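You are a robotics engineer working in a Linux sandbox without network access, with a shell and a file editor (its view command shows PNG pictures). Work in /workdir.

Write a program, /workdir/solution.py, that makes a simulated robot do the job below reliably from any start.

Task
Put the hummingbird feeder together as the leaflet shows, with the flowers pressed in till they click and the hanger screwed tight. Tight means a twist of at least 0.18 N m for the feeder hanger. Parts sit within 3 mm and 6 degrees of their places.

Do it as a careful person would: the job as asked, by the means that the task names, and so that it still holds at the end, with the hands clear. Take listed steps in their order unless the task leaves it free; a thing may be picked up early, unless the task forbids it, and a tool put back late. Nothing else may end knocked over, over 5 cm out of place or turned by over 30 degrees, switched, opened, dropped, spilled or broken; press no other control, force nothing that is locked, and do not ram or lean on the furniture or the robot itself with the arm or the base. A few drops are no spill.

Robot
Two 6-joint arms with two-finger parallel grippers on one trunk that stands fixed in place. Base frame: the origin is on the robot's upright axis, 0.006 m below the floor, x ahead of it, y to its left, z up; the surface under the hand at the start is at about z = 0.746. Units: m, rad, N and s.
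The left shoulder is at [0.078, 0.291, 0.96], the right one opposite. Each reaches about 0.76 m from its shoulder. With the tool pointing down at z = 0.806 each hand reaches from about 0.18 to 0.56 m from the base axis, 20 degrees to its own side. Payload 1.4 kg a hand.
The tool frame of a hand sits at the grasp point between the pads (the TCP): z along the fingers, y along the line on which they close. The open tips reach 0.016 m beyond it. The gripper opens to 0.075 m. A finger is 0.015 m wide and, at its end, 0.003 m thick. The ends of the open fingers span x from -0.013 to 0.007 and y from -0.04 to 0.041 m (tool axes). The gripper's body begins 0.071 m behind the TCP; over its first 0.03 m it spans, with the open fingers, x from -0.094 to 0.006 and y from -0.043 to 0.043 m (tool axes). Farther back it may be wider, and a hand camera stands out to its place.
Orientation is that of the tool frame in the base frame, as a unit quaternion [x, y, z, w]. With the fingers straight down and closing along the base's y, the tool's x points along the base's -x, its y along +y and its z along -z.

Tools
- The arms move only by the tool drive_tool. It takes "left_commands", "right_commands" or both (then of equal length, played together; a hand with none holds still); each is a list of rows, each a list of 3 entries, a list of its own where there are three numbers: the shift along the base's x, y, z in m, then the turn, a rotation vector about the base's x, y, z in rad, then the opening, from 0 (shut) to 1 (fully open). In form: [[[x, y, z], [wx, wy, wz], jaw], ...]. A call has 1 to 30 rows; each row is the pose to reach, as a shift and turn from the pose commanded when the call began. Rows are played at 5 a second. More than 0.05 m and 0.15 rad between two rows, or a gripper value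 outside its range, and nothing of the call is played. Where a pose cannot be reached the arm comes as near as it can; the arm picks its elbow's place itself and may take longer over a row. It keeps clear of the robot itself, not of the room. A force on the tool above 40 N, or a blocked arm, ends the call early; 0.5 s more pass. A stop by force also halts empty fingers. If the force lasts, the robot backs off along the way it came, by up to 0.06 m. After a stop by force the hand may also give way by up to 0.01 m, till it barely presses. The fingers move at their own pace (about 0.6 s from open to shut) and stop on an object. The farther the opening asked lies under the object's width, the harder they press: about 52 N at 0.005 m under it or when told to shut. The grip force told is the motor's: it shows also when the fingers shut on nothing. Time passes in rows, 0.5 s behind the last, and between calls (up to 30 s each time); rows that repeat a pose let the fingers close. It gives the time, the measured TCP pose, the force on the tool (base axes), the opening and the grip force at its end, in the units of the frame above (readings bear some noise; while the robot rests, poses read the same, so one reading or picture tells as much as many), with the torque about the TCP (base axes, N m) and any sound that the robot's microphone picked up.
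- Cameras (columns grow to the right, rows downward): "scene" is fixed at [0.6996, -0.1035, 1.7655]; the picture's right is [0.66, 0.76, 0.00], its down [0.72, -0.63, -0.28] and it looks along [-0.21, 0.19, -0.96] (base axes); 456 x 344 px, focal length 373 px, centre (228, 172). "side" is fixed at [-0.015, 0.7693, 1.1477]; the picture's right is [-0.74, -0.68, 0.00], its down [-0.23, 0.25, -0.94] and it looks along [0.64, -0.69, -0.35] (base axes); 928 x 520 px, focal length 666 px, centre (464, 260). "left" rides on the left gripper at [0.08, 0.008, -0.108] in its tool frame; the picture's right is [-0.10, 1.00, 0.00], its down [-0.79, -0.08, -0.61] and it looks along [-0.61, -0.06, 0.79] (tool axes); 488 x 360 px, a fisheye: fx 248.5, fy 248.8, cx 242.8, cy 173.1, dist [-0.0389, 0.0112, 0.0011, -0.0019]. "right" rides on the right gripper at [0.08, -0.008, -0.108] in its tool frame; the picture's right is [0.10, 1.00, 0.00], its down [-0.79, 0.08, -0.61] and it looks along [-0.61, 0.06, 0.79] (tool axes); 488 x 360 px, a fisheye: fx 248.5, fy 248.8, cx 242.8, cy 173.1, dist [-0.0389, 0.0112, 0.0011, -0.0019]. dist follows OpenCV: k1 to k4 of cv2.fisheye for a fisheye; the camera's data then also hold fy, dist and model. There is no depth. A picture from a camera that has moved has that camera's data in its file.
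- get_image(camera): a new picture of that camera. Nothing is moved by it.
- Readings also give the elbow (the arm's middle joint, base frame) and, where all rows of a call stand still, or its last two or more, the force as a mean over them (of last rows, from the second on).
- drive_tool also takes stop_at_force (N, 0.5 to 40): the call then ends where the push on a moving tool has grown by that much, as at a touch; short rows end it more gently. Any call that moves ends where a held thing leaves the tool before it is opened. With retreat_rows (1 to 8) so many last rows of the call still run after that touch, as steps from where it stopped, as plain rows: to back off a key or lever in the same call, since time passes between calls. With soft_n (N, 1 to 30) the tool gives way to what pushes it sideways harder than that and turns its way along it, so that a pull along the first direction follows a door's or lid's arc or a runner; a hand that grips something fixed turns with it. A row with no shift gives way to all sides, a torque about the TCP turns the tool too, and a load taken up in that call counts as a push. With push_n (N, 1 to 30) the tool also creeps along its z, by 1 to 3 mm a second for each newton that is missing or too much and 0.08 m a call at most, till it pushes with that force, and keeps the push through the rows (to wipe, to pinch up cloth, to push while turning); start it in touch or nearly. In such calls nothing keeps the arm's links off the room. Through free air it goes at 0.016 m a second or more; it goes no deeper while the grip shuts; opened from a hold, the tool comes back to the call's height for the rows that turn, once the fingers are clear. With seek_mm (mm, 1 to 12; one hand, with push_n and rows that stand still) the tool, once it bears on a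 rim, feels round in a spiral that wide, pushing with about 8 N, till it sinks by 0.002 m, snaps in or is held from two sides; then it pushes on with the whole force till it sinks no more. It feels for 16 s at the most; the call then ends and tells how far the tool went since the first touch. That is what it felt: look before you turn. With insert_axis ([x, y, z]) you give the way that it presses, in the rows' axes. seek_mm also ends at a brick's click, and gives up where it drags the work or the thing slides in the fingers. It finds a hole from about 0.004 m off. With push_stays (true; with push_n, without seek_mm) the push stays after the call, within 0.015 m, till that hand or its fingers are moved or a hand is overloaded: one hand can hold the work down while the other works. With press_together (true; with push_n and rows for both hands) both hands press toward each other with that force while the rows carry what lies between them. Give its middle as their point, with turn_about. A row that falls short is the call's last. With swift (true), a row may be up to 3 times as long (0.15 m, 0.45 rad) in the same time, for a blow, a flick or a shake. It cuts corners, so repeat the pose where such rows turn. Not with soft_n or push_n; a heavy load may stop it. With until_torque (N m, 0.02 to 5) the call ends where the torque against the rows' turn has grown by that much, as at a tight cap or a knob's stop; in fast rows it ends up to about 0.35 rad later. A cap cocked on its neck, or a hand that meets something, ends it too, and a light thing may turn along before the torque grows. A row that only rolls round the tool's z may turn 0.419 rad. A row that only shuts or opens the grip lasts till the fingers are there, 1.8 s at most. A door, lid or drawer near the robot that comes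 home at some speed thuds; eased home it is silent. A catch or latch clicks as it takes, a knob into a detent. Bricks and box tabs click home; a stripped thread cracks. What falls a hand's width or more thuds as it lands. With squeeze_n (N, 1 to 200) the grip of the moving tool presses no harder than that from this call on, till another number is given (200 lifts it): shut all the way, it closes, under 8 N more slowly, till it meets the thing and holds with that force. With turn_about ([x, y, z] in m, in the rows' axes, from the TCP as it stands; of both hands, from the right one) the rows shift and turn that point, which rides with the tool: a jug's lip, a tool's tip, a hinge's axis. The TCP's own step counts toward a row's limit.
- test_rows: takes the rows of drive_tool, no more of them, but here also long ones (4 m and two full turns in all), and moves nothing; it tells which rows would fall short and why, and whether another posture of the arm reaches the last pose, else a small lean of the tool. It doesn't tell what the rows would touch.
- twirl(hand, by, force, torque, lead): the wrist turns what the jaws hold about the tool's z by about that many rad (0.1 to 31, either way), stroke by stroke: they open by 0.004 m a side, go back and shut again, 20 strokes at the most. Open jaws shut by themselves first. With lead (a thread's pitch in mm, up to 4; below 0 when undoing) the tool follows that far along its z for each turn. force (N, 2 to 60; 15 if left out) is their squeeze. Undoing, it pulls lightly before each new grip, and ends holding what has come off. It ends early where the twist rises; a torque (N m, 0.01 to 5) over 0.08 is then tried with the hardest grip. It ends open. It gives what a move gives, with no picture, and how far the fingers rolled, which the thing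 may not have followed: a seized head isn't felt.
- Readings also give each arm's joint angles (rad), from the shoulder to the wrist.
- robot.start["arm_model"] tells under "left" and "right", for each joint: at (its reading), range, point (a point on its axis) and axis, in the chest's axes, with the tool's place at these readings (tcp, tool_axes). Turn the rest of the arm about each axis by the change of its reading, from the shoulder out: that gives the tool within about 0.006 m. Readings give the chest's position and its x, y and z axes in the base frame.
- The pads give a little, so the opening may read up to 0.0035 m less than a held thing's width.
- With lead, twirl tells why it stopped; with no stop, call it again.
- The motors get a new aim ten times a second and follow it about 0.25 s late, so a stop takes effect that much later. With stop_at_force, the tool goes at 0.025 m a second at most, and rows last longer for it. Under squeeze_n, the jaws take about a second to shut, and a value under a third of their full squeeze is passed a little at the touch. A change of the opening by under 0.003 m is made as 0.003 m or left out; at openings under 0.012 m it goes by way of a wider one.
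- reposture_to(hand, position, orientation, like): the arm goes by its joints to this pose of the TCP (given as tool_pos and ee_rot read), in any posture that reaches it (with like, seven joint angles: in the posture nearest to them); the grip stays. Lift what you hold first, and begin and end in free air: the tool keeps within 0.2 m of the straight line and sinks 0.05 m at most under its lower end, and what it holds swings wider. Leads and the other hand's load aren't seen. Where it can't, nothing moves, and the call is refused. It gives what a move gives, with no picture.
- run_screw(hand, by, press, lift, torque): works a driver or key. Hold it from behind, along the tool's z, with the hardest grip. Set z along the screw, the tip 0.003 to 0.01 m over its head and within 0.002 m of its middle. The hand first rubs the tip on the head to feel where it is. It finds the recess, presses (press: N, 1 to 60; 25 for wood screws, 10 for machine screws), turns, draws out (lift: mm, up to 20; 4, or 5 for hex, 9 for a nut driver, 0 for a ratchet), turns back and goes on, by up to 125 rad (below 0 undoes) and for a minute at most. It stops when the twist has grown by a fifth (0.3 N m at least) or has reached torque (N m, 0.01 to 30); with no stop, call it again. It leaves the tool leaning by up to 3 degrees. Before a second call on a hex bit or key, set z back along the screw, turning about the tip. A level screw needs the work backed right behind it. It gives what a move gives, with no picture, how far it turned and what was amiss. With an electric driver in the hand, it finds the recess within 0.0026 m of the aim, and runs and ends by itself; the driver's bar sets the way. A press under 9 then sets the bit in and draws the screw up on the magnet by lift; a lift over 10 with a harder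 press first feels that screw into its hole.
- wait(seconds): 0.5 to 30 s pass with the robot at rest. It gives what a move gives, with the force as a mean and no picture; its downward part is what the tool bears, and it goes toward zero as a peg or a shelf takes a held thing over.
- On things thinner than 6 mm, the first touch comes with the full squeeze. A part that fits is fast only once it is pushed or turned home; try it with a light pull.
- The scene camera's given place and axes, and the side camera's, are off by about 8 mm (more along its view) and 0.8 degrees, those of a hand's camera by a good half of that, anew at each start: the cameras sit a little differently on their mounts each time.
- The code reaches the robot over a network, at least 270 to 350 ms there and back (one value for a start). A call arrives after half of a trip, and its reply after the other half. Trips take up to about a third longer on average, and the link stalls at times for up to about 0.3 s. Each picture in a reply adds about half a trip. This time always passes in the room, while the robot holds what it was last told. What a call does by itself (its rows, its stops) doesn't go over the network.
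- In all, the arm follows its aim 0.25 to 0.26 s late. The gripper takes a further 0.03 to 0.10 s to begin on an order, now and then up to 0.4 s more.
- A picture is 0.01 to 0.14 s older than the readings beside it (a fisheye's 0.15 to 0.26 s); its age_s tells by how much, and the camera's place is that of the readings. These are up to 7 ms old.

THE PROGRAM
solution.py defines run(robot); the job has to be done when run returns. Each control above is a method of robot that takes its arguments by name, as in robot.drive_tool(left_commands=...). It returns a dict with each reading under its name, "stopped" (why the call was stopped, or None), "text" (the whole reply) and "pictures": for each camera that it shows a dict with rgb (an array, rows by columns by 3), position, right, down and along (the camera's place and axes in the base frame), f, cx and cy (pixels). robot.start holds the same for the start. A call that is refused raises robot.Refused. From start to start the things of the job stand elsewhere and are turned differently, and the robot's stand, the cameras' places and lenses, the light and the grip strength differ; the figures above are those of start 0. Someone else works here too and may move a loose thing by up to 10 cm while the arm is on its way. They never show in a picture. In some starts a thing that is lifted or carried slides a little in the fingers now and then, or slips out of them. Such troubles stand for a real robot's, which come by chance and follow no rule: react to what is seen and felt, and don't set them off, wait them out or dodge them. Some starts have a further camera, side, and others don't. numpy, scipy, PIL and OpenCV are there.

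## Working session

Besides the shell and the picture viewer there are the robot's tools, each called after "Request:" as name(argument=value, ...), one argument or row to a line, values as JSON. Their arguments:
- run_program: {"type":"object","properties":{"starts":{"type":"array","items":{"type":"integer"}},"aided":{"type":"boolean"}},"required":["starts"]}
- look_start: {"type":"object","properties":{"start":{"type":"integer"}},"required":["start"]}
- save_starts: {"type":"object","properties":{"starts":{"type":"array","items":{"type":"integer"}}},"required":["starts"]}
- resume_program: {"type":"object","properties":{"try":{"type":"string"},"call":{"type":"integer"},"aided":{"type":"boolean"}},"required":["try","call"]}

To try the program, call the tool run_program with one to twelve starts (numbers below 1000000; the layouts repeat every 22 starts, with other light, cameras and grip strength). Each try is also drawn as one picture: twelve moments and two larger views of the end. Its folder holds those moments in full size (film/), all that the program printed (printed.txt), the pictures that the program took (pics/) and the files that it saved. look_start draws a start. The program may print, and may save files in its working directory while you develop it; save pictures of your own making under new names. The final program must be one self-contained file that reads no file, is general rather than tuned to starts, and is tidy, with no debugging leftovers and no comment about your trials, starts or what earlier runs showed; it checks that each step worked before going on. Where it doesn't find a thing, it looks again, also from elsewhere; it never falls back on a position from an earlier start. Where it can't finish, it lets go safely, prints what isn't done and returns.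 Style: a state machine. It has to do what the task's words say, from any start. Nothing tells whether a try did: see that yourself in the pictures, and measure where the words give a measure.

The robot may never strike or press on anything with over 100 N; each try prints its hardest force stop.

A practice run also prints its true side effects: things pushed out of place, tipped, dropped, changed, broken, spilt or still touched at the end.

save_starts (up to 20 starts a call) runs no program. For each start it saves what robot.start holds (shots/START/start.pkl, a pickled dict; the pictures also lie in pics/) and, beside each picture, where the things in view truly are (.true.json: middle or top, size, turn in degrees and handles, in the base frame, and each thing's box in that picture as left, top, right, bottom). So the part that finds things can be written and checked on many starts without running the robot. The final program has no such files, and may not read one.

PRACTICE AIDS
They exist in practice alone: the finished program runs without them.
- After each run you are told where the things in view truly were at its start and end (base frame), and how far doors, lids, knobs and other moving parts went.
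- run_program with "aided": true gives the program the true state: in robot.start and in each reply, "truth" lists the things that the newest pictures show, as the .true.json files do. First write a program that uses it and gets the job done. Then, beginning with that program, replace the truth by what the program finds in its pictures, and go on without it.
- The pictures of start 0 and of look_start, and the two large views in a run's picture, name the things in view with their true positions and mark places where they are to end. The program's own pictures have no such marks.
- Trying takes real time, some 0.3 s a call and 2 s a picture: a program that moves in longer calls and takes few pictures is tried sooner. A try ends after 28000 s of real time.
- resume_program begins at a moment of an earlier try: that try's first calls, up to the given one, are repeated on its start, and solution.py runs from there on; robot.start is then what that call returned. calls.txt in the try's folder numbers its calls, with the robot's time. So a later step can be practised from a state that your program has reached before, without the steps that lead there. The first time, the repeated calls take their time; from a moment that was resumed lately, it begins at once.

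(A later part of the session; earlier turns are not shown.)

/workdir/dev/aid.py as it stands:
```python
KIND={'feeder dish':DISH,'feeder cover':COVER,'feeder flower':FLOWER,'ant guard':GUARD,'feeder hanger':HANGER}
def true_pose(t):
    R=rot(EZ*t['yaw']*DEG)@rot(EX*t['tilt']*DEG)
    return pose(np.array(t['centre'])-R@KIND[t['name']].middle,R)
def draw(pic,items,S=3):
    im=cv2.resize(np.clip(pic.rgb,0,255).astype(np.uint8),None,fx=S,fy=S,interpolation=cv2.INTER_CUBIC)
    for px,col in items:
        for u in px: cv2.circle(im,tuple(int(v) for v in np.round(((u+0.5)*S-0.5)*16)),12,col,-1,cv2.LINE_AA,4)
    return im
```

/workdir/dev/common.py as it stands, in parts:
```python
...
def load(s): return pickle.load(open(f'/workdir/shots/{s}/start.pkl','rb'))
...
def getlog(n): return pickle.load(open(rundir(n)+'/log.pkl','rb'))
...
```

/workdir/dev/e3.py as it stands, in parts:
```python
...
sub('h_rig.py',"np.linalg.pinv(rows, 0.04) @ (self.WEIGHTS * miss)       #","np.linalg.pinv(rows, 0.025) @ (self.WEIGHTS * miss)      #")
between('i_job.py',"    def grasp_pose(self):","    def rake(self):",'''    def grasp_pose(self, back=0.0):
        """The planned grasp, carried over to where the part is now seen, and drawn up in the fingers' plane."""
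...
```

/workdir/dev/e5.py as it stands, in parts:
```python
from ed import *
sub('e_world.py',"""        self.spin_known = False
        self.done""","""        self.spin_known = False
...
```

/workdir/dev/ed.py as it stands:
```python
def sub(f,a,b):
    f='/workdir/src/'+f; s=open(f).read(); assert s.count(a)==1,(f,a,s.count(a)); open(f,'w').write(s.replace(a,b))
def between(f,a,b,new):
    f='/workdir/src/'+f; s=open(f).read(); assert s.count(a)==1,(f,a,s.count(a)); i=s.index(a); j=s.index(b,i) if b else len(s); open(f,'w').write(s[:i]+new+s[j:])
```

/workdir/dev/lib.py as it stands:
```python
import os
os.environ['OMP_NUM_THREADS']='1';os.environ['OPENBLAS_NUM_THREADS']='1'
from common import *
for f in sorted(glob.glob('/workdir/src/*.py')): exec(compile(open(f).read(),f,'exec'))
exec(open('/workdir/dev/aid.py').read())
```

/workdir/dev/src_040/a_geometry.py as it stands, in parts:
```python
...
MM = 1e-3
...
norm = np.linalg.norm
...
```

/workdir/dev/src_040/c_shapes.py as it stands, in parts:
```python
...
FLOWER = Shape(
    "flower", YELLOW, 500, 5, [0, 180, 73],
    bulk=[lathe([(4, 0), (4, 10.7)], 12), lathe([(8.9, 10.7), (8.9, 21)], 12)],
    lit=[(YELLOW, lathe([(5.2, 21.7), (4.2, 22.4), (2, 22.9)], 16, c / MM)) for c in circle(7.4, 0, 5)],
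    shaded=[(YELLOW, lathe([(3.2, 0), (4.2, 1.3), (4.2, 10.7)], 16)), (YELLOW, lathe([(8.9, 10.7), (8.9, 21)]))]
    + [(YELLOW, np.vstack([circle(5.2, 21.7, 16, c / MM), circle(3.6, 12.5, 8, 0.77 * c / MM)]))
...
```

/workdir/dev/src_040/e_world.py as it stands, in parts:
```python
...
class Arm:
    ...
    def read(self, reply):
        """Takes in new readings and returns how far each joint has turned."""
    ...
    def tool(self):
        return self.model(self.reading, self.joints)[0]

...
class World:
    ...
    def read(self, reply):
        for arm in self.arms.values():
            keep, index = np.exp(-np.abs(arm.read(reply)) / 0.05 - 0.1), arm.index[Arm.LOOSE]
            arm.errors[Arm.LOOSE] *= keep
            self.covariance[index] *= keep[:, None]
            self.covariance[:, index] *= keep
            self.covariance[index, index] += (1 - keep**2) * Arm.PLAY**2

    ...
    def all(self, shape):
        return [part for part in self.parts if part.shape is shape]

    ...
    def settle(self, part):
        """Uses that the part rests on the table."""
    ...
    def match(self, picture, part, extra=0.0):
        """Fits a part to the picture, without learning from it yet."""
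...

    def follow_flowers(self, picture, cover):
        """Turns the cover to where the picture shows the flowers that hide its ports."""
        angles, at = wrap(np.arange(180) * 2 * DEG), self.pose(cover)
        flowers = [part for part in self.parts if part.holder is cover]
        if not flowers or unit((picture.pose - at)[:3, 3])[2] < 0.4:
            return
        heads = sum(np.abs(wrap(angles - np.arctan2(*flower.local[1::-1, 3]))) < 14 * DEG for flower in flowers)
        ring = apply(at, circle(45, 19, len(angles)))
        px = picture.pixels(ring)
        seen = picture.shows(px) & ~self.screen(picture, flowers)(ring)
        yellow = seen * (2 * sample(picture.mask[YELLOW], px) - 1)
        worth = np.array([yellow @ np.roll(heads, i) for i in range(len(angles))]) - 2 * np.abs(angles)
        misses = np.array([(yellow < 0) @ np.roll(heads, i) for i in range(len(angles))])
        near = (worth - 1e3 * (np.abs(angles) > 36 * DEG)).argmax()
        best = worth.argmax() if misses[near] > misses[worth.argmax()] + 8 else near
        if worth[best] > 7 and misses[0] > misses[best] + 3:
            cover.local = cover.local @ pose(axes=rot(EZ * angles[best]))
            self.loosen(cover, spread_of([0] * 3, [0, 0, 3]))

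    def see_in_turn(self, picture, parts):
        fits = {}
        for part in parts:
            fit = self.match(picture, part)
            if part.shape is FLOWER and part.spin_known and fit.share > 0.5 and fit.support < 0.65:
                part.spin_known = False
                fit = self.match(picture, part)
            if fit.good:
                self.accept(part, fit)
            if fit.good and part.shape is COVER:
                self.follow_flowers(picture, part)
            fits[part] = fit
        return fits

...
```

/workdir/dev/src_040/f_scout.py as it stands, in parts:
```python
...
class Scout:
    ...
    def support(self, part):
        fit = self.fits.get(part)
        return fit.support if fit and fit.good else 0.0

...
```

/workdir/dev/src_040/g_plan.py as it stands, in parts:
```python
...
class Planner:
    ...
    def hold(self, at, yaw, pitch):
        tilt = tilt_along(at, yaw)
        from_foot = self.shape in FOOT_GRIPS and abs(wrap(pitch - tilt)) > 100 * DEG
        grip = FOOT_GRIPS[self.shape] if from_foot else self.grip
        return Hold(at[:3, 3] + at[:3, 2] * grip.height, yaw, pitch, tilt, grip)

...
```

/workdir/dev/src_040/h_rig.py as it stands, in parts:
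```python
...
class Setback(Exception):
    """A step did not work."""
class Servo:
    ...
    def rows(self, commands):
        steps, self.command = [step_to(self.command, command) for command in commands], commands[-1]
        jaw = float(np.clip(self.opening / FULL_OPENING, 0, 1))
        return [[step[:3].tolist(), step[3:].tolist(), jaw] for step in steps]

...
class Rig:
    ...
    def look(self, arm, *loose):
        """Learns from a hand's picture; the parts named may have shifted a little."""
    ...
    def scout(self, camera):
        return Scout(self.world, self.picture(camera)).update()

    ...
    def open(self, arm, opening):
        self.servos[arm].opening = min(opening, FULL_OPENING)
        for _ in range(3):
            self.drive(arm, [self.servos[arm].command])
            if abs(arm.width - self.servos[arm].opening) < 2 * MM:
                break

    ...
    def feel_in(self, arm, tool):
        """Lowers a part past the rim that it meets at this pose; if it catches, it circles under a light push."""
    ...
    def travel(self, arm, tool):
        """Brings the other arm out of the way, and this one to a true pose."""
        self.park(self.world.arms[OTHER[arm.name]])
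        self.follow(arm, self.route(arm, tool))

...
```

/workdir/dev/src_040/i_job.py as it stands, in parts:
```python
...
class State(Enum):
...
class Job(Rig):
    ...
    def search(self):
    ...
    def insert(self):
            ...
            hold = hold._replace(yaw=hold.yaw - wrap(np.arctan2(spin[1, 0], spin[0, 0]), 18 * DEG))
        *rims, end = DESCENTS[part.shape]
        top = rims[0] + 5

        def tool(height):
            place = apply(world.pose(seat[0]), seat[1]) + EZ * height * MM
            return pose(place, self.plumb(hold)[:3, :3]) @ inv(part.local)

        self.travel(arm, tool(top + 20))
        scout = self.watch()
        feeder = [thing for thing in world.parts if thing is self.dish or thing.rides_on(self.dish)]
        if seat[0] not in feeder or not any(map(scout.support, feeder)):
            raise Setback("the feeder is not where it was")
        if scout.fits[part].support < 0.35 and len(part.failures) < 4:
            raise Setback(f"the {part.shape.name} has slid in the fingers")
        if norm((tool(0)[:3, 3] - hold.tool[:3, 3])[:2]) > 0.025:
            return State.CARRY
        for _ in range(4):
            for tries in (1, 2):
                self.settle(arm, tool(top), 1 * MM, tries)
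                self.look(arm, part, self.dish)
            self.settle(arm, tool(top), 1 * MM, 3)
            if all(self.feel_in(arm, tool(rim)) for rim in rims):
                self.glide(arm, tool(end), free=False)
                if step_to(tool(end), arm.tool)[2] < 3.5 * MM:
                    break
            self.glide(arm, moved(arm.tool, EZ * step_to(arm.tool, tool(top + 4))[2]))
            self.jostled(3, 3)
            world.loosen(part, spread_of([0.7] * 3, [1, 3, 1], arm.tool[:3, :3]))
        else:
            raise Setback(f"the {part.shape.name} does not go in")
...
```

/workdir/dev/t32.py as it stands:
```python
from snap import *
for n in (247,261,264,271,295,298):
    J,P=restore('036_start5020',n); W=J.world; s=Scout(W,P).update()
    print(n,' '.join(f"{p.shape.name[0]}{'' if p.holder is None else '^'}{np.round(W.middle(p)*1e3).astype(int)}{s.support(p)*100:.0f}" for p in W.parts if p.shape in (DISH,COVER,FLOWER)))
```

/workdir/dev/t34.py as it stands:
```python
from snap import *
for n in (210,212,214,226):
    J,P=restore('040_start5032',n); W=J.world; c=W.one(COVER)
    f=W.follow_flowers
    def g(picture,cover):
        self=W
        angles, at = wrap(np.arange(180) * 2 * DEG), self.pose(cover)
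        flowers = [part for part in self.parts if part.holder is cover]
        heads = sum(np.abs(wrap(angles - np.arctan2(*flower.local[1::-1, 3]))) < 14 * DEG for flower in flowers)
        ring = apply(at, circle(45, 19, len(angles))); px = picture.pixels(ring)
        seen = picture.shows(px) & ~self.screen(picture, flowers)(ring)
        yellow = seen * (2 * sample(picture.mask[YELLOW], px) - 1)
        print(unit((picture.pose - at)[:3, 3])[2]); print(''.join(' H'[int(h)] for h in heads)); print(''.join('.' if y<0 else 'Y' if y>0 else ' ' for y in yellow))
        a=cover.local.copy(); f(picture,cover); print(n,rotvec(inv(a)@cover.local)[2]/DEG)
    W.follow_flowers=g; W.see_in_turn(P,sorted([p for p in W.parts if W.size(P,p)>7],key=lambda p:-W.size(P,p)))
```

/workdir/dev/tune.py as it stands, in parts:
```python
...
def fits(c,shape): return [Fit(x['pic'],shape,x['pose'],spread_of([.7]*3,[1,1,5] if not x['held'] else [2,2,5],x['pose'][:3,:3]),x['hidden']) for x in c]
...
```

```bash
cd /workdir/dev; python3 - <<'EOF'
from ed import *
between('i_job.py','''        feeder = [thing for thing in world.parts if thing is self.dish''','''            if all(self.feel_in(''','''        if seat[0] not in world.parts or not (scout.support(self.dish) or scout.support(seat[0])):
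            raise Setback("the feeder is not where it was")
        if scout.fits[part].support < 0.35 and len(part.failures) < 4:
            raise Setback(f"the {part.shape.name} has slid in the fingers")
        for _ in range(4):
            for tries in (1, 2, 3):
                if norm((tool(0) - hold.tool)[:2, 3]) > 0.025:
                    return State.CARRY
                self.settle(arm, tool(top), 1 * MM, tries)
                if tries < 3 and not feeder_seen():
                    raise Setback("the feeder has shifted")
''')
sub('i_job.py','''        self.travel(arm, tool(top + 20))
''','''        def feeder_seen():
            return any(fit.good for thing, fit in self.look(arm, part, self.dish).items() if thing in (self.dish, seat[0]))

        self.travel(arm, tool(top + 20))
''')
sub('i_job.py','''            return any(fit.good for thing, fit in self.look(arm, part, self.dish).items() if thing in (self.dish, seat[0]))
''','''            fits = self.look(arm, part, self.dish)
            return any(fits[thing].good for thing in fits.keys() & {self.dish, seat[0]})
''')
sub('e_world.py','''    def follow_flowers(self, picture, cover):
        """Turns the cover to where the picture shows the flowers that hide its ports."""
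''','''    def follow_flowers(self, picture, cover, lost):
        """Turns the cover to where the picture shows the flowers that hide its ports."""
''')
sub('e_world.py','''        best = worth.argmax() if misses[near] > misses[worth.argmax()] + 8 else near
''','''        best = worth.argmax() if (lost or seen.mean() > 0.85) and misses[near] > misses[worth.argmax()] + 8 else near
''')
sub('e_world.py','''            fit = self.match(picture, part)
            if part.shape is FLOWER and part.spin_known and''','''            fit, lost = self.match(picture, part), not part.spin_known
            if part.shape is FLOWER and not lost and''')
sub('e_world.py','self.follow_flowers(picture, part)','self.follow_flowers(picture, part, lost)')
EOF
grep -n "    def insert" -A52 ../src/i_job.py; python3 - <<'EOF'
import re,glob
for f in sorted(glob.glob('/workdir/runs/0[234]*/o.txt')):
    if int(f.split('/')[3][:3])<22: continue
    t=open(f).read()
    for m in re.finditer(r'goal (.*) INSERT\n(\d+) == INSERT (\w+).*\n((?:(?!\d+ ==).*\n)*)',t):
        for l in re.findall(r'scout (.*?)\|',m[4]):
            if not re.search(r'\b[dc]\d+ ' if m[3]=='flower' else r'\bd\d+ ',l): print(f.split('/')[3],m[2],m[3],l,re.findall('SETBACK.*',m[4]))
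        for l in re.findall(r'look (.*?)\|',m[4]):
            if not re.search(r'\b[dc]\d+ ' if m[3]=='flower' else r'\bd\d+ ',l): print('L',f.split('/')[3],m[2],m[3],l,re.findall('SETBACK.*',m[4]))
EOF
```

```text
346:    def insert(self):
347-        world, part, arm, hold = self.world, self.part, self.arm, self.goal
348-        seat = min(world.seats(part.shape), key=lambda seat: norm(apply(world.pose(seat[0]), seat[1]) - hold.point))
349-        if part.shape is COVER:          # a port over a spoke, as in the leaflet
350-            spin = inv(world.pose(self.dish)) @ self.plumb(hold)
351-            hold = hold._replace(yaw=hold.yaw - wrap(np.arctan2(spin[1, 0], spin[0, 0]), 18 * DEG))
352-        *rims, end = DESCENTS[part.shape]
353-        top = rims[0] + 5
354-
355-        def tool(height):
356-            place = apply(world.pose(seat[0]), seat[1]) + EZ * height * MM
357-            return pose(place, self.plumb(hold)[:3, :3]) @ inv(part.local)
358-
359-        def feeder_seen():
360-            fits = self.look(arm, part, self.dish)
361-            return any(fits[thing].good for thing in fits.keys() & {self.dish, seat[0]})
362-
363-        self.travel(arm, tool(top + 20))
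364-        scout = self.watch()
365-        if seat[0] not in world.parts or not (scout.support(self.dish) or scout.support(seat[0])):
366-            raise Setback("the feeder is not where it was")
367-        if scout.fits[part].support < 0.35 and len(part.failures) < 4:
368-            raise Setback(f"the {part.shape.name} has slid in the fingers")
369-        for _ in range(4):
370-            for tries in (1, 2, 3):
371-                if norm((tool(0) - hold.tool)[:2, 3]) > 0.025:
372-                    return State.CARRY
373-                self.settle(arm, tool(top), 1 * MM, tries)
374-                if tries < 3 and not feeder_seen():
375-                    raise Setback("the feeder has shifted")
376-            if all(self.feel_in(arm, tool(rim)) for rim in rims):
377-                self.glide(arm, tool(end), free=False)
378-                if step_to(tool(end), arm.tool)[2] < 3.5 * MM:
379-                    break
380-            self.glide(arm, moved(arm.tool, EZ * step_to(arm.tool, tool(top + 4))[2]))
381-            self.jostled(3, 3)
382-            world.loosen(part, spread_of([0.7] * 3, [1, 3, 1], arm.tool[:3, :3]))
383-        else:
384-            raise Setback(f"the {part.shape.name} does not go in")
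385-        self.jostled(3, 3)
386-        if part.shape is HANGER:
387-            self.screwed, self.twists = 0.0, [0.0]
388-            return State.SCREW
389-        world.put_in(part, seat, 1.5)
390-        self.open(arm, hold.opening)
391-        self.rise(arm, 0.025 if part.shape is FLOWER else HOVER)
392-        return State.VERIFY
393-
394-    def seated(self, part, fits):
395-        """Whether the part has been seen in its place on the feeder."""
396-        height = SEATS[part.shape] + (PORTS[0, 2] if part.shape is FLOWER else 0)
397-        return (part in fits and fits[part].good and tilt_of(part.local) < 5 * DEG
398-                and abs(part.local[2, 3] - height) < (4 if part.shape is HANGER and not part.done else 2.5) * MM)
032_start90 421 hanger right d72! c94 a76 H60 f88! f94 f76 f83  []
036_start5020 285 flower left l82 d2! c3! F76 f0! f0! f0! h45! f83  ['SETBACK insert the feeder is not where it was']
036_start5025 556 flower right d6! c0! r68 a6! h4! F66 f26! f8! f22! f11! f71  ['SETBACK insert the feeder is not where it was']
L 040_start5032 208 flower d5! c5! f0! F70 f1! f6!  ['SETBACK insert the flower does not go in']
L 040_start5032 208 flower d8! c9! f0! F70 f0! f36!  ['SETBACK insert the flower does not go in']
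L 040_start5032 208 flower d7! c9! f0! F61 f0! f40!  ['SETBACK insert the flower does not go in']
L 040_start5032 208 flower d6! c10! f0! F63 f29! f54  ['SETBACK insert the flower does not go in']
L 040_start5032 208 flower d6! c12! f0! F78 f4!  ['SETBACK insert the flower does not go in']
```

```bash
cd /workdir/dev; python3 - <<'EOF'
from ed import *
between('i_job.py','        def feeder_seen():','        self.travel(arm, tool(top + 20))','''        def shows_feeder(fits):
            return any(fit.good for thing, fit in fits.items() if self.dish in (thing, thing.holder))

''')
sub('i_job.py','not (scout.support(self.dish) or scout.support(seat[0])):','not shows_feeder(scout.fits):')
sub('i_job.py','not feeder_seen():','not shows_feeder(self.look(arm, part, self.dish)):')
EOF
sed -i 's/def g(picture,cover)/def g(picture,cover,lost)/; s/f(picture,cover)/f(picture,cover,lost)/' t34.py; python3 t34.py | grep "^2"; python3 t32.py | head -2; ./mk.sh trace.py; ./o.sh 040_start5025 380 480 | grep -v "push 0 \|shut" | cut -c1-100 | head -80
```

```text
210 -11.99999999999992
212 0.0
214 0.0
226 0.0
247 c^[322  58 780]0 d[321  58 782]0 f^[279  44 777]0 f^[322  13 777]0 f^[365  45 776]0 f^[472 163 786]66 f^[348  95 778]76
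261 c^[321  59 781]80 d[321  59 783]77 f^[279  45 777]72 f^[322  14 777]0 f^[365  46 777]74 f[471 162 754]69 f^[348  96 778]74
380 push 9 dev [0.2 -0.6 0.5] F [0 -0 9] M 0.0
381 push 9 dev [-0.1 -0.0 0.4] F [-0 0 6] M 0.0
382 push 9 dev [-0.2 0.1 0.7] F [2 -1 9] M 0.02
386 look d86 r70 c96 a67! H59 f90 f89 f80 | [285 -92 849] t1 e[5 3 -3] T0
386 == SCREW hanger t 767
390 push 9 dev [-0.4 1.2 -0.9] F [0 0 8] M -0.01
391 push 9 dev [-0.0 -0.6 -1.3] F [1 -1 7] M -0.03
392 push 9 dev [-0.3 0.2 -1.2] F [-1 0 7] M 0.03
393 push 9 dev [-0.4 -0.1 -1.0] F [1 1 7] M -0.01
397 look d86 r70 c95 a61 H57 f90 f85 f80 | [286 -93 849] t1 e[6 3 -3] T0
397 == SCREW hanger t 791
401 push 28 dev [-1.3 0.5 -1.5] F [-0 -0 26] M -0.02
402 push 28 dev [-0.8 -0.8 -2.3] F [1 0 27] M 0.01
403 push 28 dev [-0.6 -0.1 -3.2] F [0 -0 26] M 0.02
404 push 28 dev [-0.5 -0.6 -3.8] F [1 0 23] M -0.04
405 push 28 dev [-2.1 -1.4 -4.7] F [1 1 25] M -0.01
406 push 28 dev [-2.7 -1.9 -5.2] F [-1 2 24] M 0.0
410 look d86 r70 c97 a77 H61 f87 f91 f80 | [284 -95 849] t1 e[6 2 -2] T0
410 == SCREW hanger t 818
414 push 28 dev [-1.6 0.7 -2.1] F [1 -1 27] M 0.04
415 push 28 dev [-1.6 0.5 -3.8] F [-0 0 25] M 0.0
416 push 28 dev [-1.3 0.5 -4.0] F [-1 1 25] M -0.01
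417 push 28 dev [-3.0 -0.9 -4.8] F [1 0 23] M 0.03
418 push 28 dev [-2.9 -1.8 -4.8] F [0 1 24] M 0.0
419 push 28 dev [-3.3 -1.1 -4.7] F [-0 1 22] M 0.06
423 look d87 r70 c95 a74 H59 f88 f91 f81 | [278 -100 849] t1 e[7 2 -2] T0
423 == SCREW hanger t 845
428 push 28 dev [-2.1 1.6 -1.4] F [-0 1 26] M 0.06
429 push 28 dev [-1.4 -0.0 -1.7] F [-2 0 27] M 0.03
430 push 28 dev [-1.0 -0.0 -1.8] F [3 -0 28] M -0.04
431 push 28 dev [-1.6 -0.7 -2.0] F [-1 0 25] M -0.01
432 push 28 dev [-2.9 -1.2 -2.6] F [1 -0 26] M -0.01
433 push 28 dev [-3.0 -1.2 -2.6] F [0 -0 26] M 0.01
437 look d88 l74 r66 c96 a76 H55 f89 f88 f87 | [277 -99 849] t1 e[5 2 -2] T0
437 == SCREW hanger t 873
441 push 28 dev [-1.0 1.1 -2.4] F [2 -0 24] M 0.03
442 push 28 dev [-0.8 0.0 -3.0] F [0 0 26] M 0.02
443 push 28 dev [-0.6 -0.4 -3.6] F [0 1 23] M 0.02
444 push 28 dev [-2.0 -1.4 -4.3] F [2 0 24] M 0.07
445 push 28 dev [-2.7 -1.8 -4.8] F [1 1 23] M 0.06
446 push 28 dev [-2.6 -1.6 -4.9] F [-1 -1 24] M 0.02
450 look d84 l76 r66 c96 a74 H60 f90 f88 f80 f81 | [273 -109 849] t1 e[5 2 -1] T0
450 == SCREW hanger t 900
455 push 28 dev [-1.0 -0.5 -1.7] F [-0 -0 27] M -0.02
456 push 28 dev [-0.7 0.3 -1.8] F [0 -0 27] M -0.01
457 push 28 dev [-0.6 -0.9 -2.1] F [0 1 26] M -0.01
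458 push 28 dev [-1.0 -1.1 -2.6] F [1 -1 24] M 0.13
459 push 28 dev [-2.1 -1.9 -3.9] F [-0 2 26] M 0.2
460 push 28 dev [-2.8 -1.9 -4.6] F [1 1 23] M 0.22
461 push 28 dev [-4.5 -1.7 -4.5] F [0 -0 24] M 0.21
462 push 28 dev [-4.4 -2.3 -4.8] F [1 2 25] M 0.18
466 look d85 l75 r66 c92 a64 H59 f85 f92 f79 | [272 -109 849] t1 e[6 2 -1] T0
466 == SCREW hanger t 931
470 push 28 dev [-0.4 0.1 -1.4] F [1 -2 25] M -0.01
471 push 28 dev [0.1 -0.7 -3.8] F [-0 -1 25] M 0.26
472 push 28 dev [-0.6 -0.7 -3.8] F [1 0 27] M 0.24
473 push 28 dev [-1.4 -2.3 -3.5] F [-2 -1 26] M 0.51
476 == CHOOSE hanger t 951
476 == CHECK hanger t 951
478 scout right d85 r64 c95 a79 H69 f74 f69 f81 f61 f82 | miss [271 -111 848] t1 e[5 3 -2] T0
```

```bash
cd /workdir/dev; cat tw.py; python3 tw.py 040; python3 tw.py 036;  python3 tw.py 032; python3 - <<'EOF'
from lib import *
L=getlog('040_start5025')
for i in range(455,476):
    n,k,r=L[i]
    if n=='drive_tool': print(i,r['right_moment'],r['right_wrist_force'],r.get('heard'),r['right_joint angles'],[(t['name'][-5:],t.get('yaw',t.get('turn'))) for t in r.get('truth',[]) if 'dish' in t['name'] or 'hanger' in t['name']])
EOF
```

```text
import sys,glob,re
for d in sorted(sum((glob.glob(f'/workdir/runs/{r}_*') for r in sys.argv[1:]),[])):
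    try: L=open(d+'/o.txt').read().split('\n')
    except: continue
    i=max((k for k,l in enumerate(L) if '== INSERT hanger' in l),default=None)
    if i is None: continue
    s=''
    for l in L[i:]:
        if '== SCREW' in l: s+='|'
        m=re.search(r'push (\d+) dev \[(.*?)\] F \[(.*?)\] M (\S+)(.*)',l)
        if m and int(m[1])>5: s+=f' {float(m[4])*100:.0f}'+m[5]
    snaps=len(set(l.split()[0] for k,l in enumerate(L) if 'snap' in l and 'push 0' in l))
    print(d.split('/')[-1],snaps,s[-110:], set(w for l in L if ' push ' in l or 'BUMP' in l for w in l.split(' M ')[1].split()[1:]))
040_start5016 5 | 1 5 3 1| -3 4 2 4| 2 4 7 2| -2 5 4 5 5 2 0| 5 3 4 3 5 4 3| 2 5 2 -1 1 3 22| 1 29 30 {'snap'}
040_start5020 5 | 4 4 1 1| -3 2 0 2| 1 5 -1 6| 4 1 -2 1 2 0 -1| -1 0 3 2 4 4 1| -10 0 8 0 0 -2 1| 3 1 4 3 46 26 {'snap'}
040_start5024 5 | 1 3 4 1| 5 4 3 -1| 0 0 4 3| -3 -2 -1 -2 -3 1 5| 2 5 1 3 2 2 2| 2 11 3 8 3 6 -1| 2 2 45 24 27 {'snap'}
040_start5025 5 2| -1 -3 3 -1| -2 1 2 -4 -1 0| 4 0 -1 3 0 6| 6 3 -4 -1 -1 1| 3 2 2 7 6 2| -2 -1 -1 13 20 22 21 18| -1 26 24 51 {'snap'}
040_start5026 5 ud 0 thud| -1 thud 1 thud 0 thud 2 thud 5 thud 18 thud 25 thud| -3 thud 9 thud 21 thud 24 thud 33 thud 27 thud {'snap', 'thud'}
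040_start5027 5  2 3 0| 1 4 3 6| -1 -2 0 0| -1 3 1 3 1 -2 4| -4 1 1 -3 4 -3 0| 5 -1 6 4 2 -1 2| 0 3 -2 -1 10 21 29| 1 15 17 31 {'snap'}
040_start5029 5 | 3 1 0 0| 0 4 2 -1| 1 0 -2 -1| 3 4 3 2 -2 3 4| 4 6 1 0 -1 1 3| 3 0 0 3 1 1 17| 3 20 32 31 {'snap'}
040_start5032 5 | -5 -1 1 1| 2 0 1 -1| -8 -2 2 -1| -2 1 -1 0| -1 -1 -3 0 -1 4| 5 4 -1 1 5 0| 6 -2 3 2 8 0| -2 9 32 35 {'snap'}
040_start5033 5 | 3 -2 3 1| 4 3 5 -2| 3 3 6 3| -7 -2 4 -3 1 -2 -1| -2 3 4 4 4 0 2| -1 4 0 0 -1 -2 2| 4 0 2 0 19 27 25 23 27 {'snap'}
040_start5034 5  1 thud 1 thud| 2 thud 26 thud 24 thud 22 thud 22 thud 22 thud 41 thud 18 thud 21 thud 25 thud 29 thud 28 thud {'snap', 'thud'}
040_start5035 5 | 1 3 3 3| 1 0 -2 1| 3 7 3 2| 0 1 2 4 -1 5 3| -2 -2 -3 -2 1 1 -1| 1 -1 2 0 1 4 -1| 0 1 8 29 26 {'snap'}
040_start5037 5 | -2 4 1 5| 2 4 2 0| -1 2 2 2| -9 0 3 -1 7 6| -4 -3 -1 1 1 0| -1 -1 0 2 2 2| 1 6 1 -1 5 13| -2 9 25 29 26 {'snap'}
036_start5016 5 | 2 -3 5 1| -1 2 3 -3| 4 -2 0 3| 1 -5 -1 4 2 -1 -3|||||||||||||||||||||||| {'snap'}
036_start5017 5 | -2 6 0 -1| 4 1 3 3| -1 0 0 0| -2 2 1 2 0 5 2| -2 5 2 0 4 2 -2| 0 -3 0 0 2 6 1| -6 27 30 {'snap'}
036_start5018 5 | 2 3 5 3| 0 3 2 2| 2 2 2 1| -5 2 3 2 1 5 2| -3 2 0 -5 7 4 -2| 0 -1 -1 2 3 3 2| 0 21 25 40 29 {'snap'}
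036_start5019 5 | -2 3 3 2| 0 4 1 4| -7 4 -2 -1 -1 1 -3| 1 0 3 1 0 4 0| -2 1 0 4 0 1 8| -1 11 25 41 24 25 15 16 22 21 44 20 26 {'snap'}
036_start5020 5 | 2 2 2 4| 1 -1 -2 2| -2 0 2 -1| 2 3 -1 2 0 6 1| -1 1 2 1 2 5 4| -3 1 -1 1 0 -1 4| -4 29 26 {'snap'}
036_start5021 5 | -1 2 4 4| -1 -1 3 5| 2 -3 1 -1| 0 5 6 5 6 2 -2| 3 3 0 1 2 4 -1| 4 1 4 5 3 5 12| 0 26 30 {'snap'}
036_start5022 5 | 2 1 6 3| 1 -3 -1 1| 2 -1 2 2| -6 5 7 1 0 3 -3| -5 -6 -2 0 3 2 2| -2 1 2 0 0 -1 3| -2 25 32 26 {'snap'}
036_start5023 5 | 0 1 4 3| 3 2 1 -1| 3 0 -2 1| 5 1 1 -1 0 1 2| -3 0 0 0 -1 -2 4| -6 -1 0 -2 -1 1 3| -3 16 23 26 25 27 {'snap'}
036_start5025 5 | 6 3 0 5| 3 2 3 -1| -1 4 3 1||| {'snap', 'pop'}
036_start5031 5 | 2 2 2 1| -5 0 1 2| 1 2 2 1| 3 3 1 1 -1 4 2| 0 3 -1 5 4 1 2| -2 1 5 4 -1 0 10| 1 29 29 {'snap'}
036_start5036 5 | -2 1 5 -2| -6 2 1 2| 2 3 1 0| 0 3 2 3 0 2 3| 4 1 0 2 5 0 3| 3 4 3 2 5 2 4| -5 12 44 34 {'snap'}
036_start5037 5 | 1 0 3 2| 0 1 3 5| -3 4 3 0|||||||||| {'snap'}
032_start108 5 | -1 1 4 1| 1 -1 1 3| 0 2 2 3| -1 -1 0 0 5 0 1| 0 0 -1 0 5 3 1| 3 2 0 5 -2 -7 3| 1 23 33 26 {'snap'}
032_start130 5 | 1 2 3 2| -1 -2 0 2| 1 -2 0 -2| 0 0 2 -2 -1 2 4| 5 2 5 2 4 -1 2| 3 2 1 -1 0 3 19| 1 10 29 30 {'snap'}
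032_start46 5 | 4 -3 3 3| 1 3 3 3| 0 6 0 1| 1 -2 0 2 1 4 0| -1 3 -2 2 7 3 0| 1 6 6 3 3 3 4| 2 27 30 {'snap'}
032_start48 5 | -1 3 4 1| 1 5 3 1| 0 3 1 6| -1 2 4 -3 1 -1 -3| 0 2 3 1 9 2 4| -2 6 -1 5 0 4 5| 2 20 26 31 {'snap'}
032_start56 5 | -2 3 3 0| -2 3 5 1| 0 -3 6 3| 1 2 7 1 3 0 1| 0 3 -3 0 0 -1 3| -2 4 -1 2 1 -4 1| -3 18 29 30 {'snap'}
032_start64 5 | 4 1 0 4| -2 1 2 2| 2 1 1 0| 0 2 6 2 -3 1 2| -4 1 4 -1 -4 1 0| -3 2 -1 -2 0 4 13| -2 24 23 24 30 30 {'snap'}
032_start86 5 | 1 1 3 2| -1 1 4 2| 1 -2 -1 -2| 0 1 3 0 1 2 0| -3 4 1 4 2 0 1| 9 -1 -1 2 3 3 8| 2 32 25 36 {'snap'}
032_start90 5 | 2 7 2 2| -2 4 1 0| -3 3 6 -1| -6 5 1 3 5 1 1| -2 4 2 2 6 1 -3| 1 2 4 3 2 2 8| -3 43 26 {'snap'}
455 [-0.07, -0.1, -0.02] [-0.3, -0.1, 26.9] None [0.843, 0.326, 0.0, 2.059, 0.747, 1.588, -0.621] [(' dish', -38.0), ('anger', 121.0)]
456 [0.05, -0.1, -0.01] [0.3, -0.3, 26.8] None [0.782, 0.363, 0.0, 2.014, 0.768, 1.593, -0.168] [(' dish', -38.0), ('anger', 92.0)]
457 [-0.08, -0.07, -0.01] [0.2, 0.6, 25.7] None [0.712, 0.351, 0.0, 2.032, 0.759, 1.597, 0.283] [(' dish', -38.0), ('anger', 62.0)]
458 [0.1, 0.02, 0.13] [1.4, -0.7, 24.3] None [0.656, 0.314, 0.0, 2.086, 0.744, 1.604, 0.733] [(' dish', -38.0), ('anger', 33.0)]
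459 [0.02, 0.0, 0.2] [-0.4, 1.9, 25.5] None [0.637, 0.295, 0.0, 2.119, 0.731, 1.6, 0.909] [(' dish', -39.0), ('anger', 25.0)]
460 [-0.08, -0.02, 0.22] [0.7, 0.7, 23.3] None [0.623, 0.269, 0.0, 2.159, 0.716, 1.602, 1.101] [(' dish', -41.0), ('anger', 19.0)]
461 [-0.04, 0.02, 0.21] [0.5, -0.4, 23.7] None [0.618, 0.239, 0.0, 2.199, 0.709, 1.6, 1.302] [(' dish', -50.0), ('anger', 8.0)]
462 [-0.1, -0.06, 0.18] [0.8, 1.6, 24.8] None [0.609, 0.232, 0.0, 2.21, 0.709, 1.593, 1.365] [(' dish', -51.0), ('anger', 8.0)]
463 [0.02, -0.04, 0.02] [0.9, 1.0, -0.5] None [0.606, 0.227, 0.0, 2.201, 0.71, 1.587, 1.4] [(' dish', -53.0), ('anger', 6.0)]
464 [-0.02, 0.01, 0.01] [0.9, 0.2, 0.2] None [0.602, 0.225, 0.0, 2.203, 0.71, 1.587, 1.4] [(' dish', -53.0), ('anger', 5.0)]
465 [-0.03, -0.04, 0.01] [0.3, -0.1, -0.5] None [0.845, 0.325, 0.0, 2.054, 0.752, 1.595, -0.627] [(' dish', -53.0), ('anger', 5.0)]
467 [0.03, -0.02, -0.01] [-0.4, -0.6, 0.4] None [0.853, 0.323, 0.0, 2.059, 0.75, 1.599, -0.625] [(' dish', -53.0), ('anger', 5.0)]
468 [-0.01, -0.05, 0.01] [0.0, -0.5, 0.1] None [0.852, 0.319, 0.0, 2.063, 0.749, 1.599, -0.628] [(' dish', -53.0), ('anger', 5.0)]
469 [0.03, 0.03, -0.02] [0.1, -0.6, 0.0] None [0.852, 0.319, 0.0, 2.061, 0.749, 1.599, -0.628] [(' dish', -53.0), ('anger', 5.0)]
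470 [0.12, -0.03, -0.01] [0.9, -1.6, 25.2] None [0.853, 0.323, 0.0, 2.065, 0.744, 1.592, -0.628] [(' dish', -53.0), ('anger', 5.0)]
471 [0.11, -0.14, 0.26] [-0.1, -1.1, 25.2] None [0.834, 0.351, 0.0, 2.04, 0.752, 1.6, -0.476] [(' dish', -54.0), ('anger', 4.0)]
472 [0.0, 0.05, 0.24] [0.7, 0.3, 27.4] None [0.806, 0.363, 0.0, 2.025, 0.761, 1.6, -0.297] [(' dish', -65.0), ('anger', -8.0)]
473 [0.2, -0.19, 0.51] [-1.9, -1.3, 26.5] None [0.777, 0.365, 0.0, 2.021, 0.764, 1.6, -0.117] [(' dish', -76.0), ('anger', -19.0)]
474 [-0.13, -0.15, -0.02] [-0.2, 0.7, 1.5] None [0.771, 0.36, 0.0, 2.019, 0.771, 1.599, -0.086] [(' dish', -78.0), ('anger', -22.0)]
475 [0.0, -0.01, 0.02] [-0.4, 0.4, -0.7] None [0.771, 0.361, 0.0, 2.018, 0.771, 1.6, -0.079] [(' dish', -78.0), ('anger', -21.0)]
```

```bash
cd /workdir/dev; cat > t36.py <<'EOF'
from lib import *
import re,sys
from multiprocessing import Pool
def f(r):
    t=open(r+'/o.txt').read(); S=[int(x) for x in re.findall(r'^(\d+) == SCREW',t,re.M)]
    if not S or 'SETBACK screw' in t or t.count('== INSERT hanger')>3: return None
    L=pickle.load(open(r+'/log.pkl','rb')); rows=[]
    for i in range(S[0],len(L)):
        n,k,p=L[i]
        if n!='drive_tool' or not isinstance(p,dict): continue
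        h=[x for x in k if 'commands' in x][0].split('_')[0]; T={x['name']:x for x in p.get('truth',[])}
        if 'feeder dish' in T and 'feeder hanger' in T:
            g=lambda x:x.get('yaw',x.get('turn'))
            rows.append((g(T['feeder hanger']),g(T['feeder dish']),p[h+'_moment'][2],p[h+'_wrist_force'][2],T['feeder hanger']['centre'][2]-T['feeder dish']['centre'][2]))
    R=np.array(rows); R[:,:2]=np.unwrap(R[:,:2],period=360,axis=0); R[:,0]=-(R[:,0]-R[:,1]); R[:,0]-=R[0,0]; R[:,1]-=R[0,1]
    return os.path.basename(r),R
out=[o for o in Pool(8).map(f,sorted(sum((glob.glob(f'/workdir/runs/{a}_*') for a in sys.argv[1:]),[]))) if o]
pickle.dump(out,open('tw.pkl','wb'))
for n,R in out:
    k=(R[:,3]>15)&(R[:,0]>R[-1,0]-50)
    print(n,'total',R[-1,0],' '.join(f'{a-R[-1,0]:.0f}:{m*100:.0f}' for a,_,m,F,_ in R[k]),'F',round(R[k,3][-3:].mean()),'dish',R[-1,1]-R[k,1][0])
EOF
python3 t36.py 040 036 032 030
```

```text
030_start122 total 1097.0 -45:5 -17:4 -17:-3 -1:30 -1:29 F 27 dish -25.0
030_start139 total 1093.0 -34:6 -6:24 -5:13 -1:25 -1:27 -1:29 F 25 dish -32.0
030_start34 total 1093.0 -49:1 -21:18 -20:-4 -17:2 1:32 1:28 F 28 dish -16.0
030_start61 total 1095.0 -43:4 -14:15 -14:4 -6:24 -4:25 0:28 -1:24 1:30 F 26 dish -43.0
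030_start68 total 1092.0 -29:4 -29:1 -2:23 1:31 0:29 F 26 dish -25.0
030_start78 total 1093.0 -47:2 -18:5 -17:-1 -9:22 0:26 0:29 F 26 dish -15.0
030_start80 total 1093.0 -44:3 -15:9 -14:2 -6:22 0:21 0:28 0:24 0:28 F 24 dish -39.0
030_start96 total 1093.0 -45:5 -19:9 -19:-4 -8:19 -1:21 0:27 -1:29 F 26 dish -29.0
032_start108 total 1093.0 -22:3 -22:1 -6:23 1:33 1:26 F 25 dish -20.0
032_start130 total 1095.0 -44:3 -15:19 -16:1 -8:10 -1:29 -1:30 F 27 dish -16.0
032_start46 total 1092.0 -23:4 -23:2 -1:27 -1:30 F 25 dish -18.0
032_start48 total 1095.0 -25:5 -24:2 -3:20 -1:26 0:31 F 26 dish -25.0
032_start56 total 1093.0 -21:1 -21:-3 -4:18 0:29 0:30 F 27 dish -17.0
032_start64 total 1094.0 -41:4 -13:13 -12:-2 -5:24 -1:23 0:24 0:30 0:30 F 26 dish -42.0
032_start86 total 1095.0 -49:3 -20:8 -20:2 -1:32 0:25 1:36 F 26 dish -37.0
032_start90 total 1094.0 -23:8 -23:-3 -1:43 0:26 F 24 dish -19.0
036_start5017 total 1096.0 -22:1 -22:-6 0:27 0:30 F 27 dish -20.0
036_start5018 total 1094.0 -27:2 -27:0 -4:21 -1:25 -1:40 -1:29 F 25 dish -34.0
036_start5019 total 1092.0 -47:1 -19:8 -19:-1 -6:11 -3:25 -2:41 -1:24 -1:25 -1:15 -1:16 -1:22 -1:21 0:44 0:20 0:26 F 22 dish -143.0
036_start5020 total 1095.0 -25:4 -25:-4 -3:29 -1:26 F 26 dish -12.0
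036_start5021 total 1094.0 -41:5 -12:12 -13:0 0:26 1:30 F 25 dish -28.0
036_start5022 total 1092.0 -20:3 -20:-2 -2:25 -1:32 0:26 F 25 dish -33.0
036_start5023 total 1094.0 -26:3 -25:-3 -8:16 -3:23 -2:26 0:25 0:27 F 25 dish -43.0
036_start5031 total 1093.0 -42:0 -13:10 -13:1 -1:29 1:29 F 26 dish -29.0
036_start5036 total 1094.0 -45:2 -18:4 -19:-5 -4:12 -3:44 0:34 F 26 dish -34.0
040_start5016 total 1093.0 -32:3 -6:22 -6:1 0:29 1:30 F 24 dish -21.0
040_start5020 total 1092.0 -26:3 -1:46 1:26 F 27 dish -16.0
040_start5024 total 1093.0 -29:2 -1:45 -1:24 1:27 F 26 dish -28.0
040_start5025 total 1094.0 -43:-1 -14:13 -7:20 -3:22 -1:21 -2:18 -1:-1 -1:26 0:24 0:51 F 26 dish -40.0
040_start5026 total 1093.0 -20:5 -5:18 -4:25 -4:-3 -4:9 -1:21 -1:24 0:33 0:27 F 23 dish -85.0
040_start5027 total 1093.0 -41:-1 -16:10 -3:21 -2:29 -2:1 -2:15 -2:17 0:31 F 25 dish -24.0
040_start5029 total 1095.0 -37:1 -10:17 -10:3 -5:20 -2:32 0:31 F 27 dish -24.0
040_start5032 total 1094.0 -45:0 -44:-2 -19:9 -2:32 0:35 F 26 dish -18.0
040_start5033 total 1093.0 -36:0 -7:19 -1:27 0:25 0:23 0:27 F 24 dish -33.0
040_start5034 total 1093.0 -23:1 -22:2 -1:26 0:24 -1:22 -1:22 0:22 0:41 0:18 0:21 0:25 0:29 0:28 F 22 dish -127.0
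040_start5035 total 1094.0 -47:1 -18:8 0:29 0:26 F 26 dish -24.0
040_start5037 total 1093.0 -40:5 -12:13 -12:-2 -11:9 -1:25 0:29 0:26 F 25 dish -38.0
```

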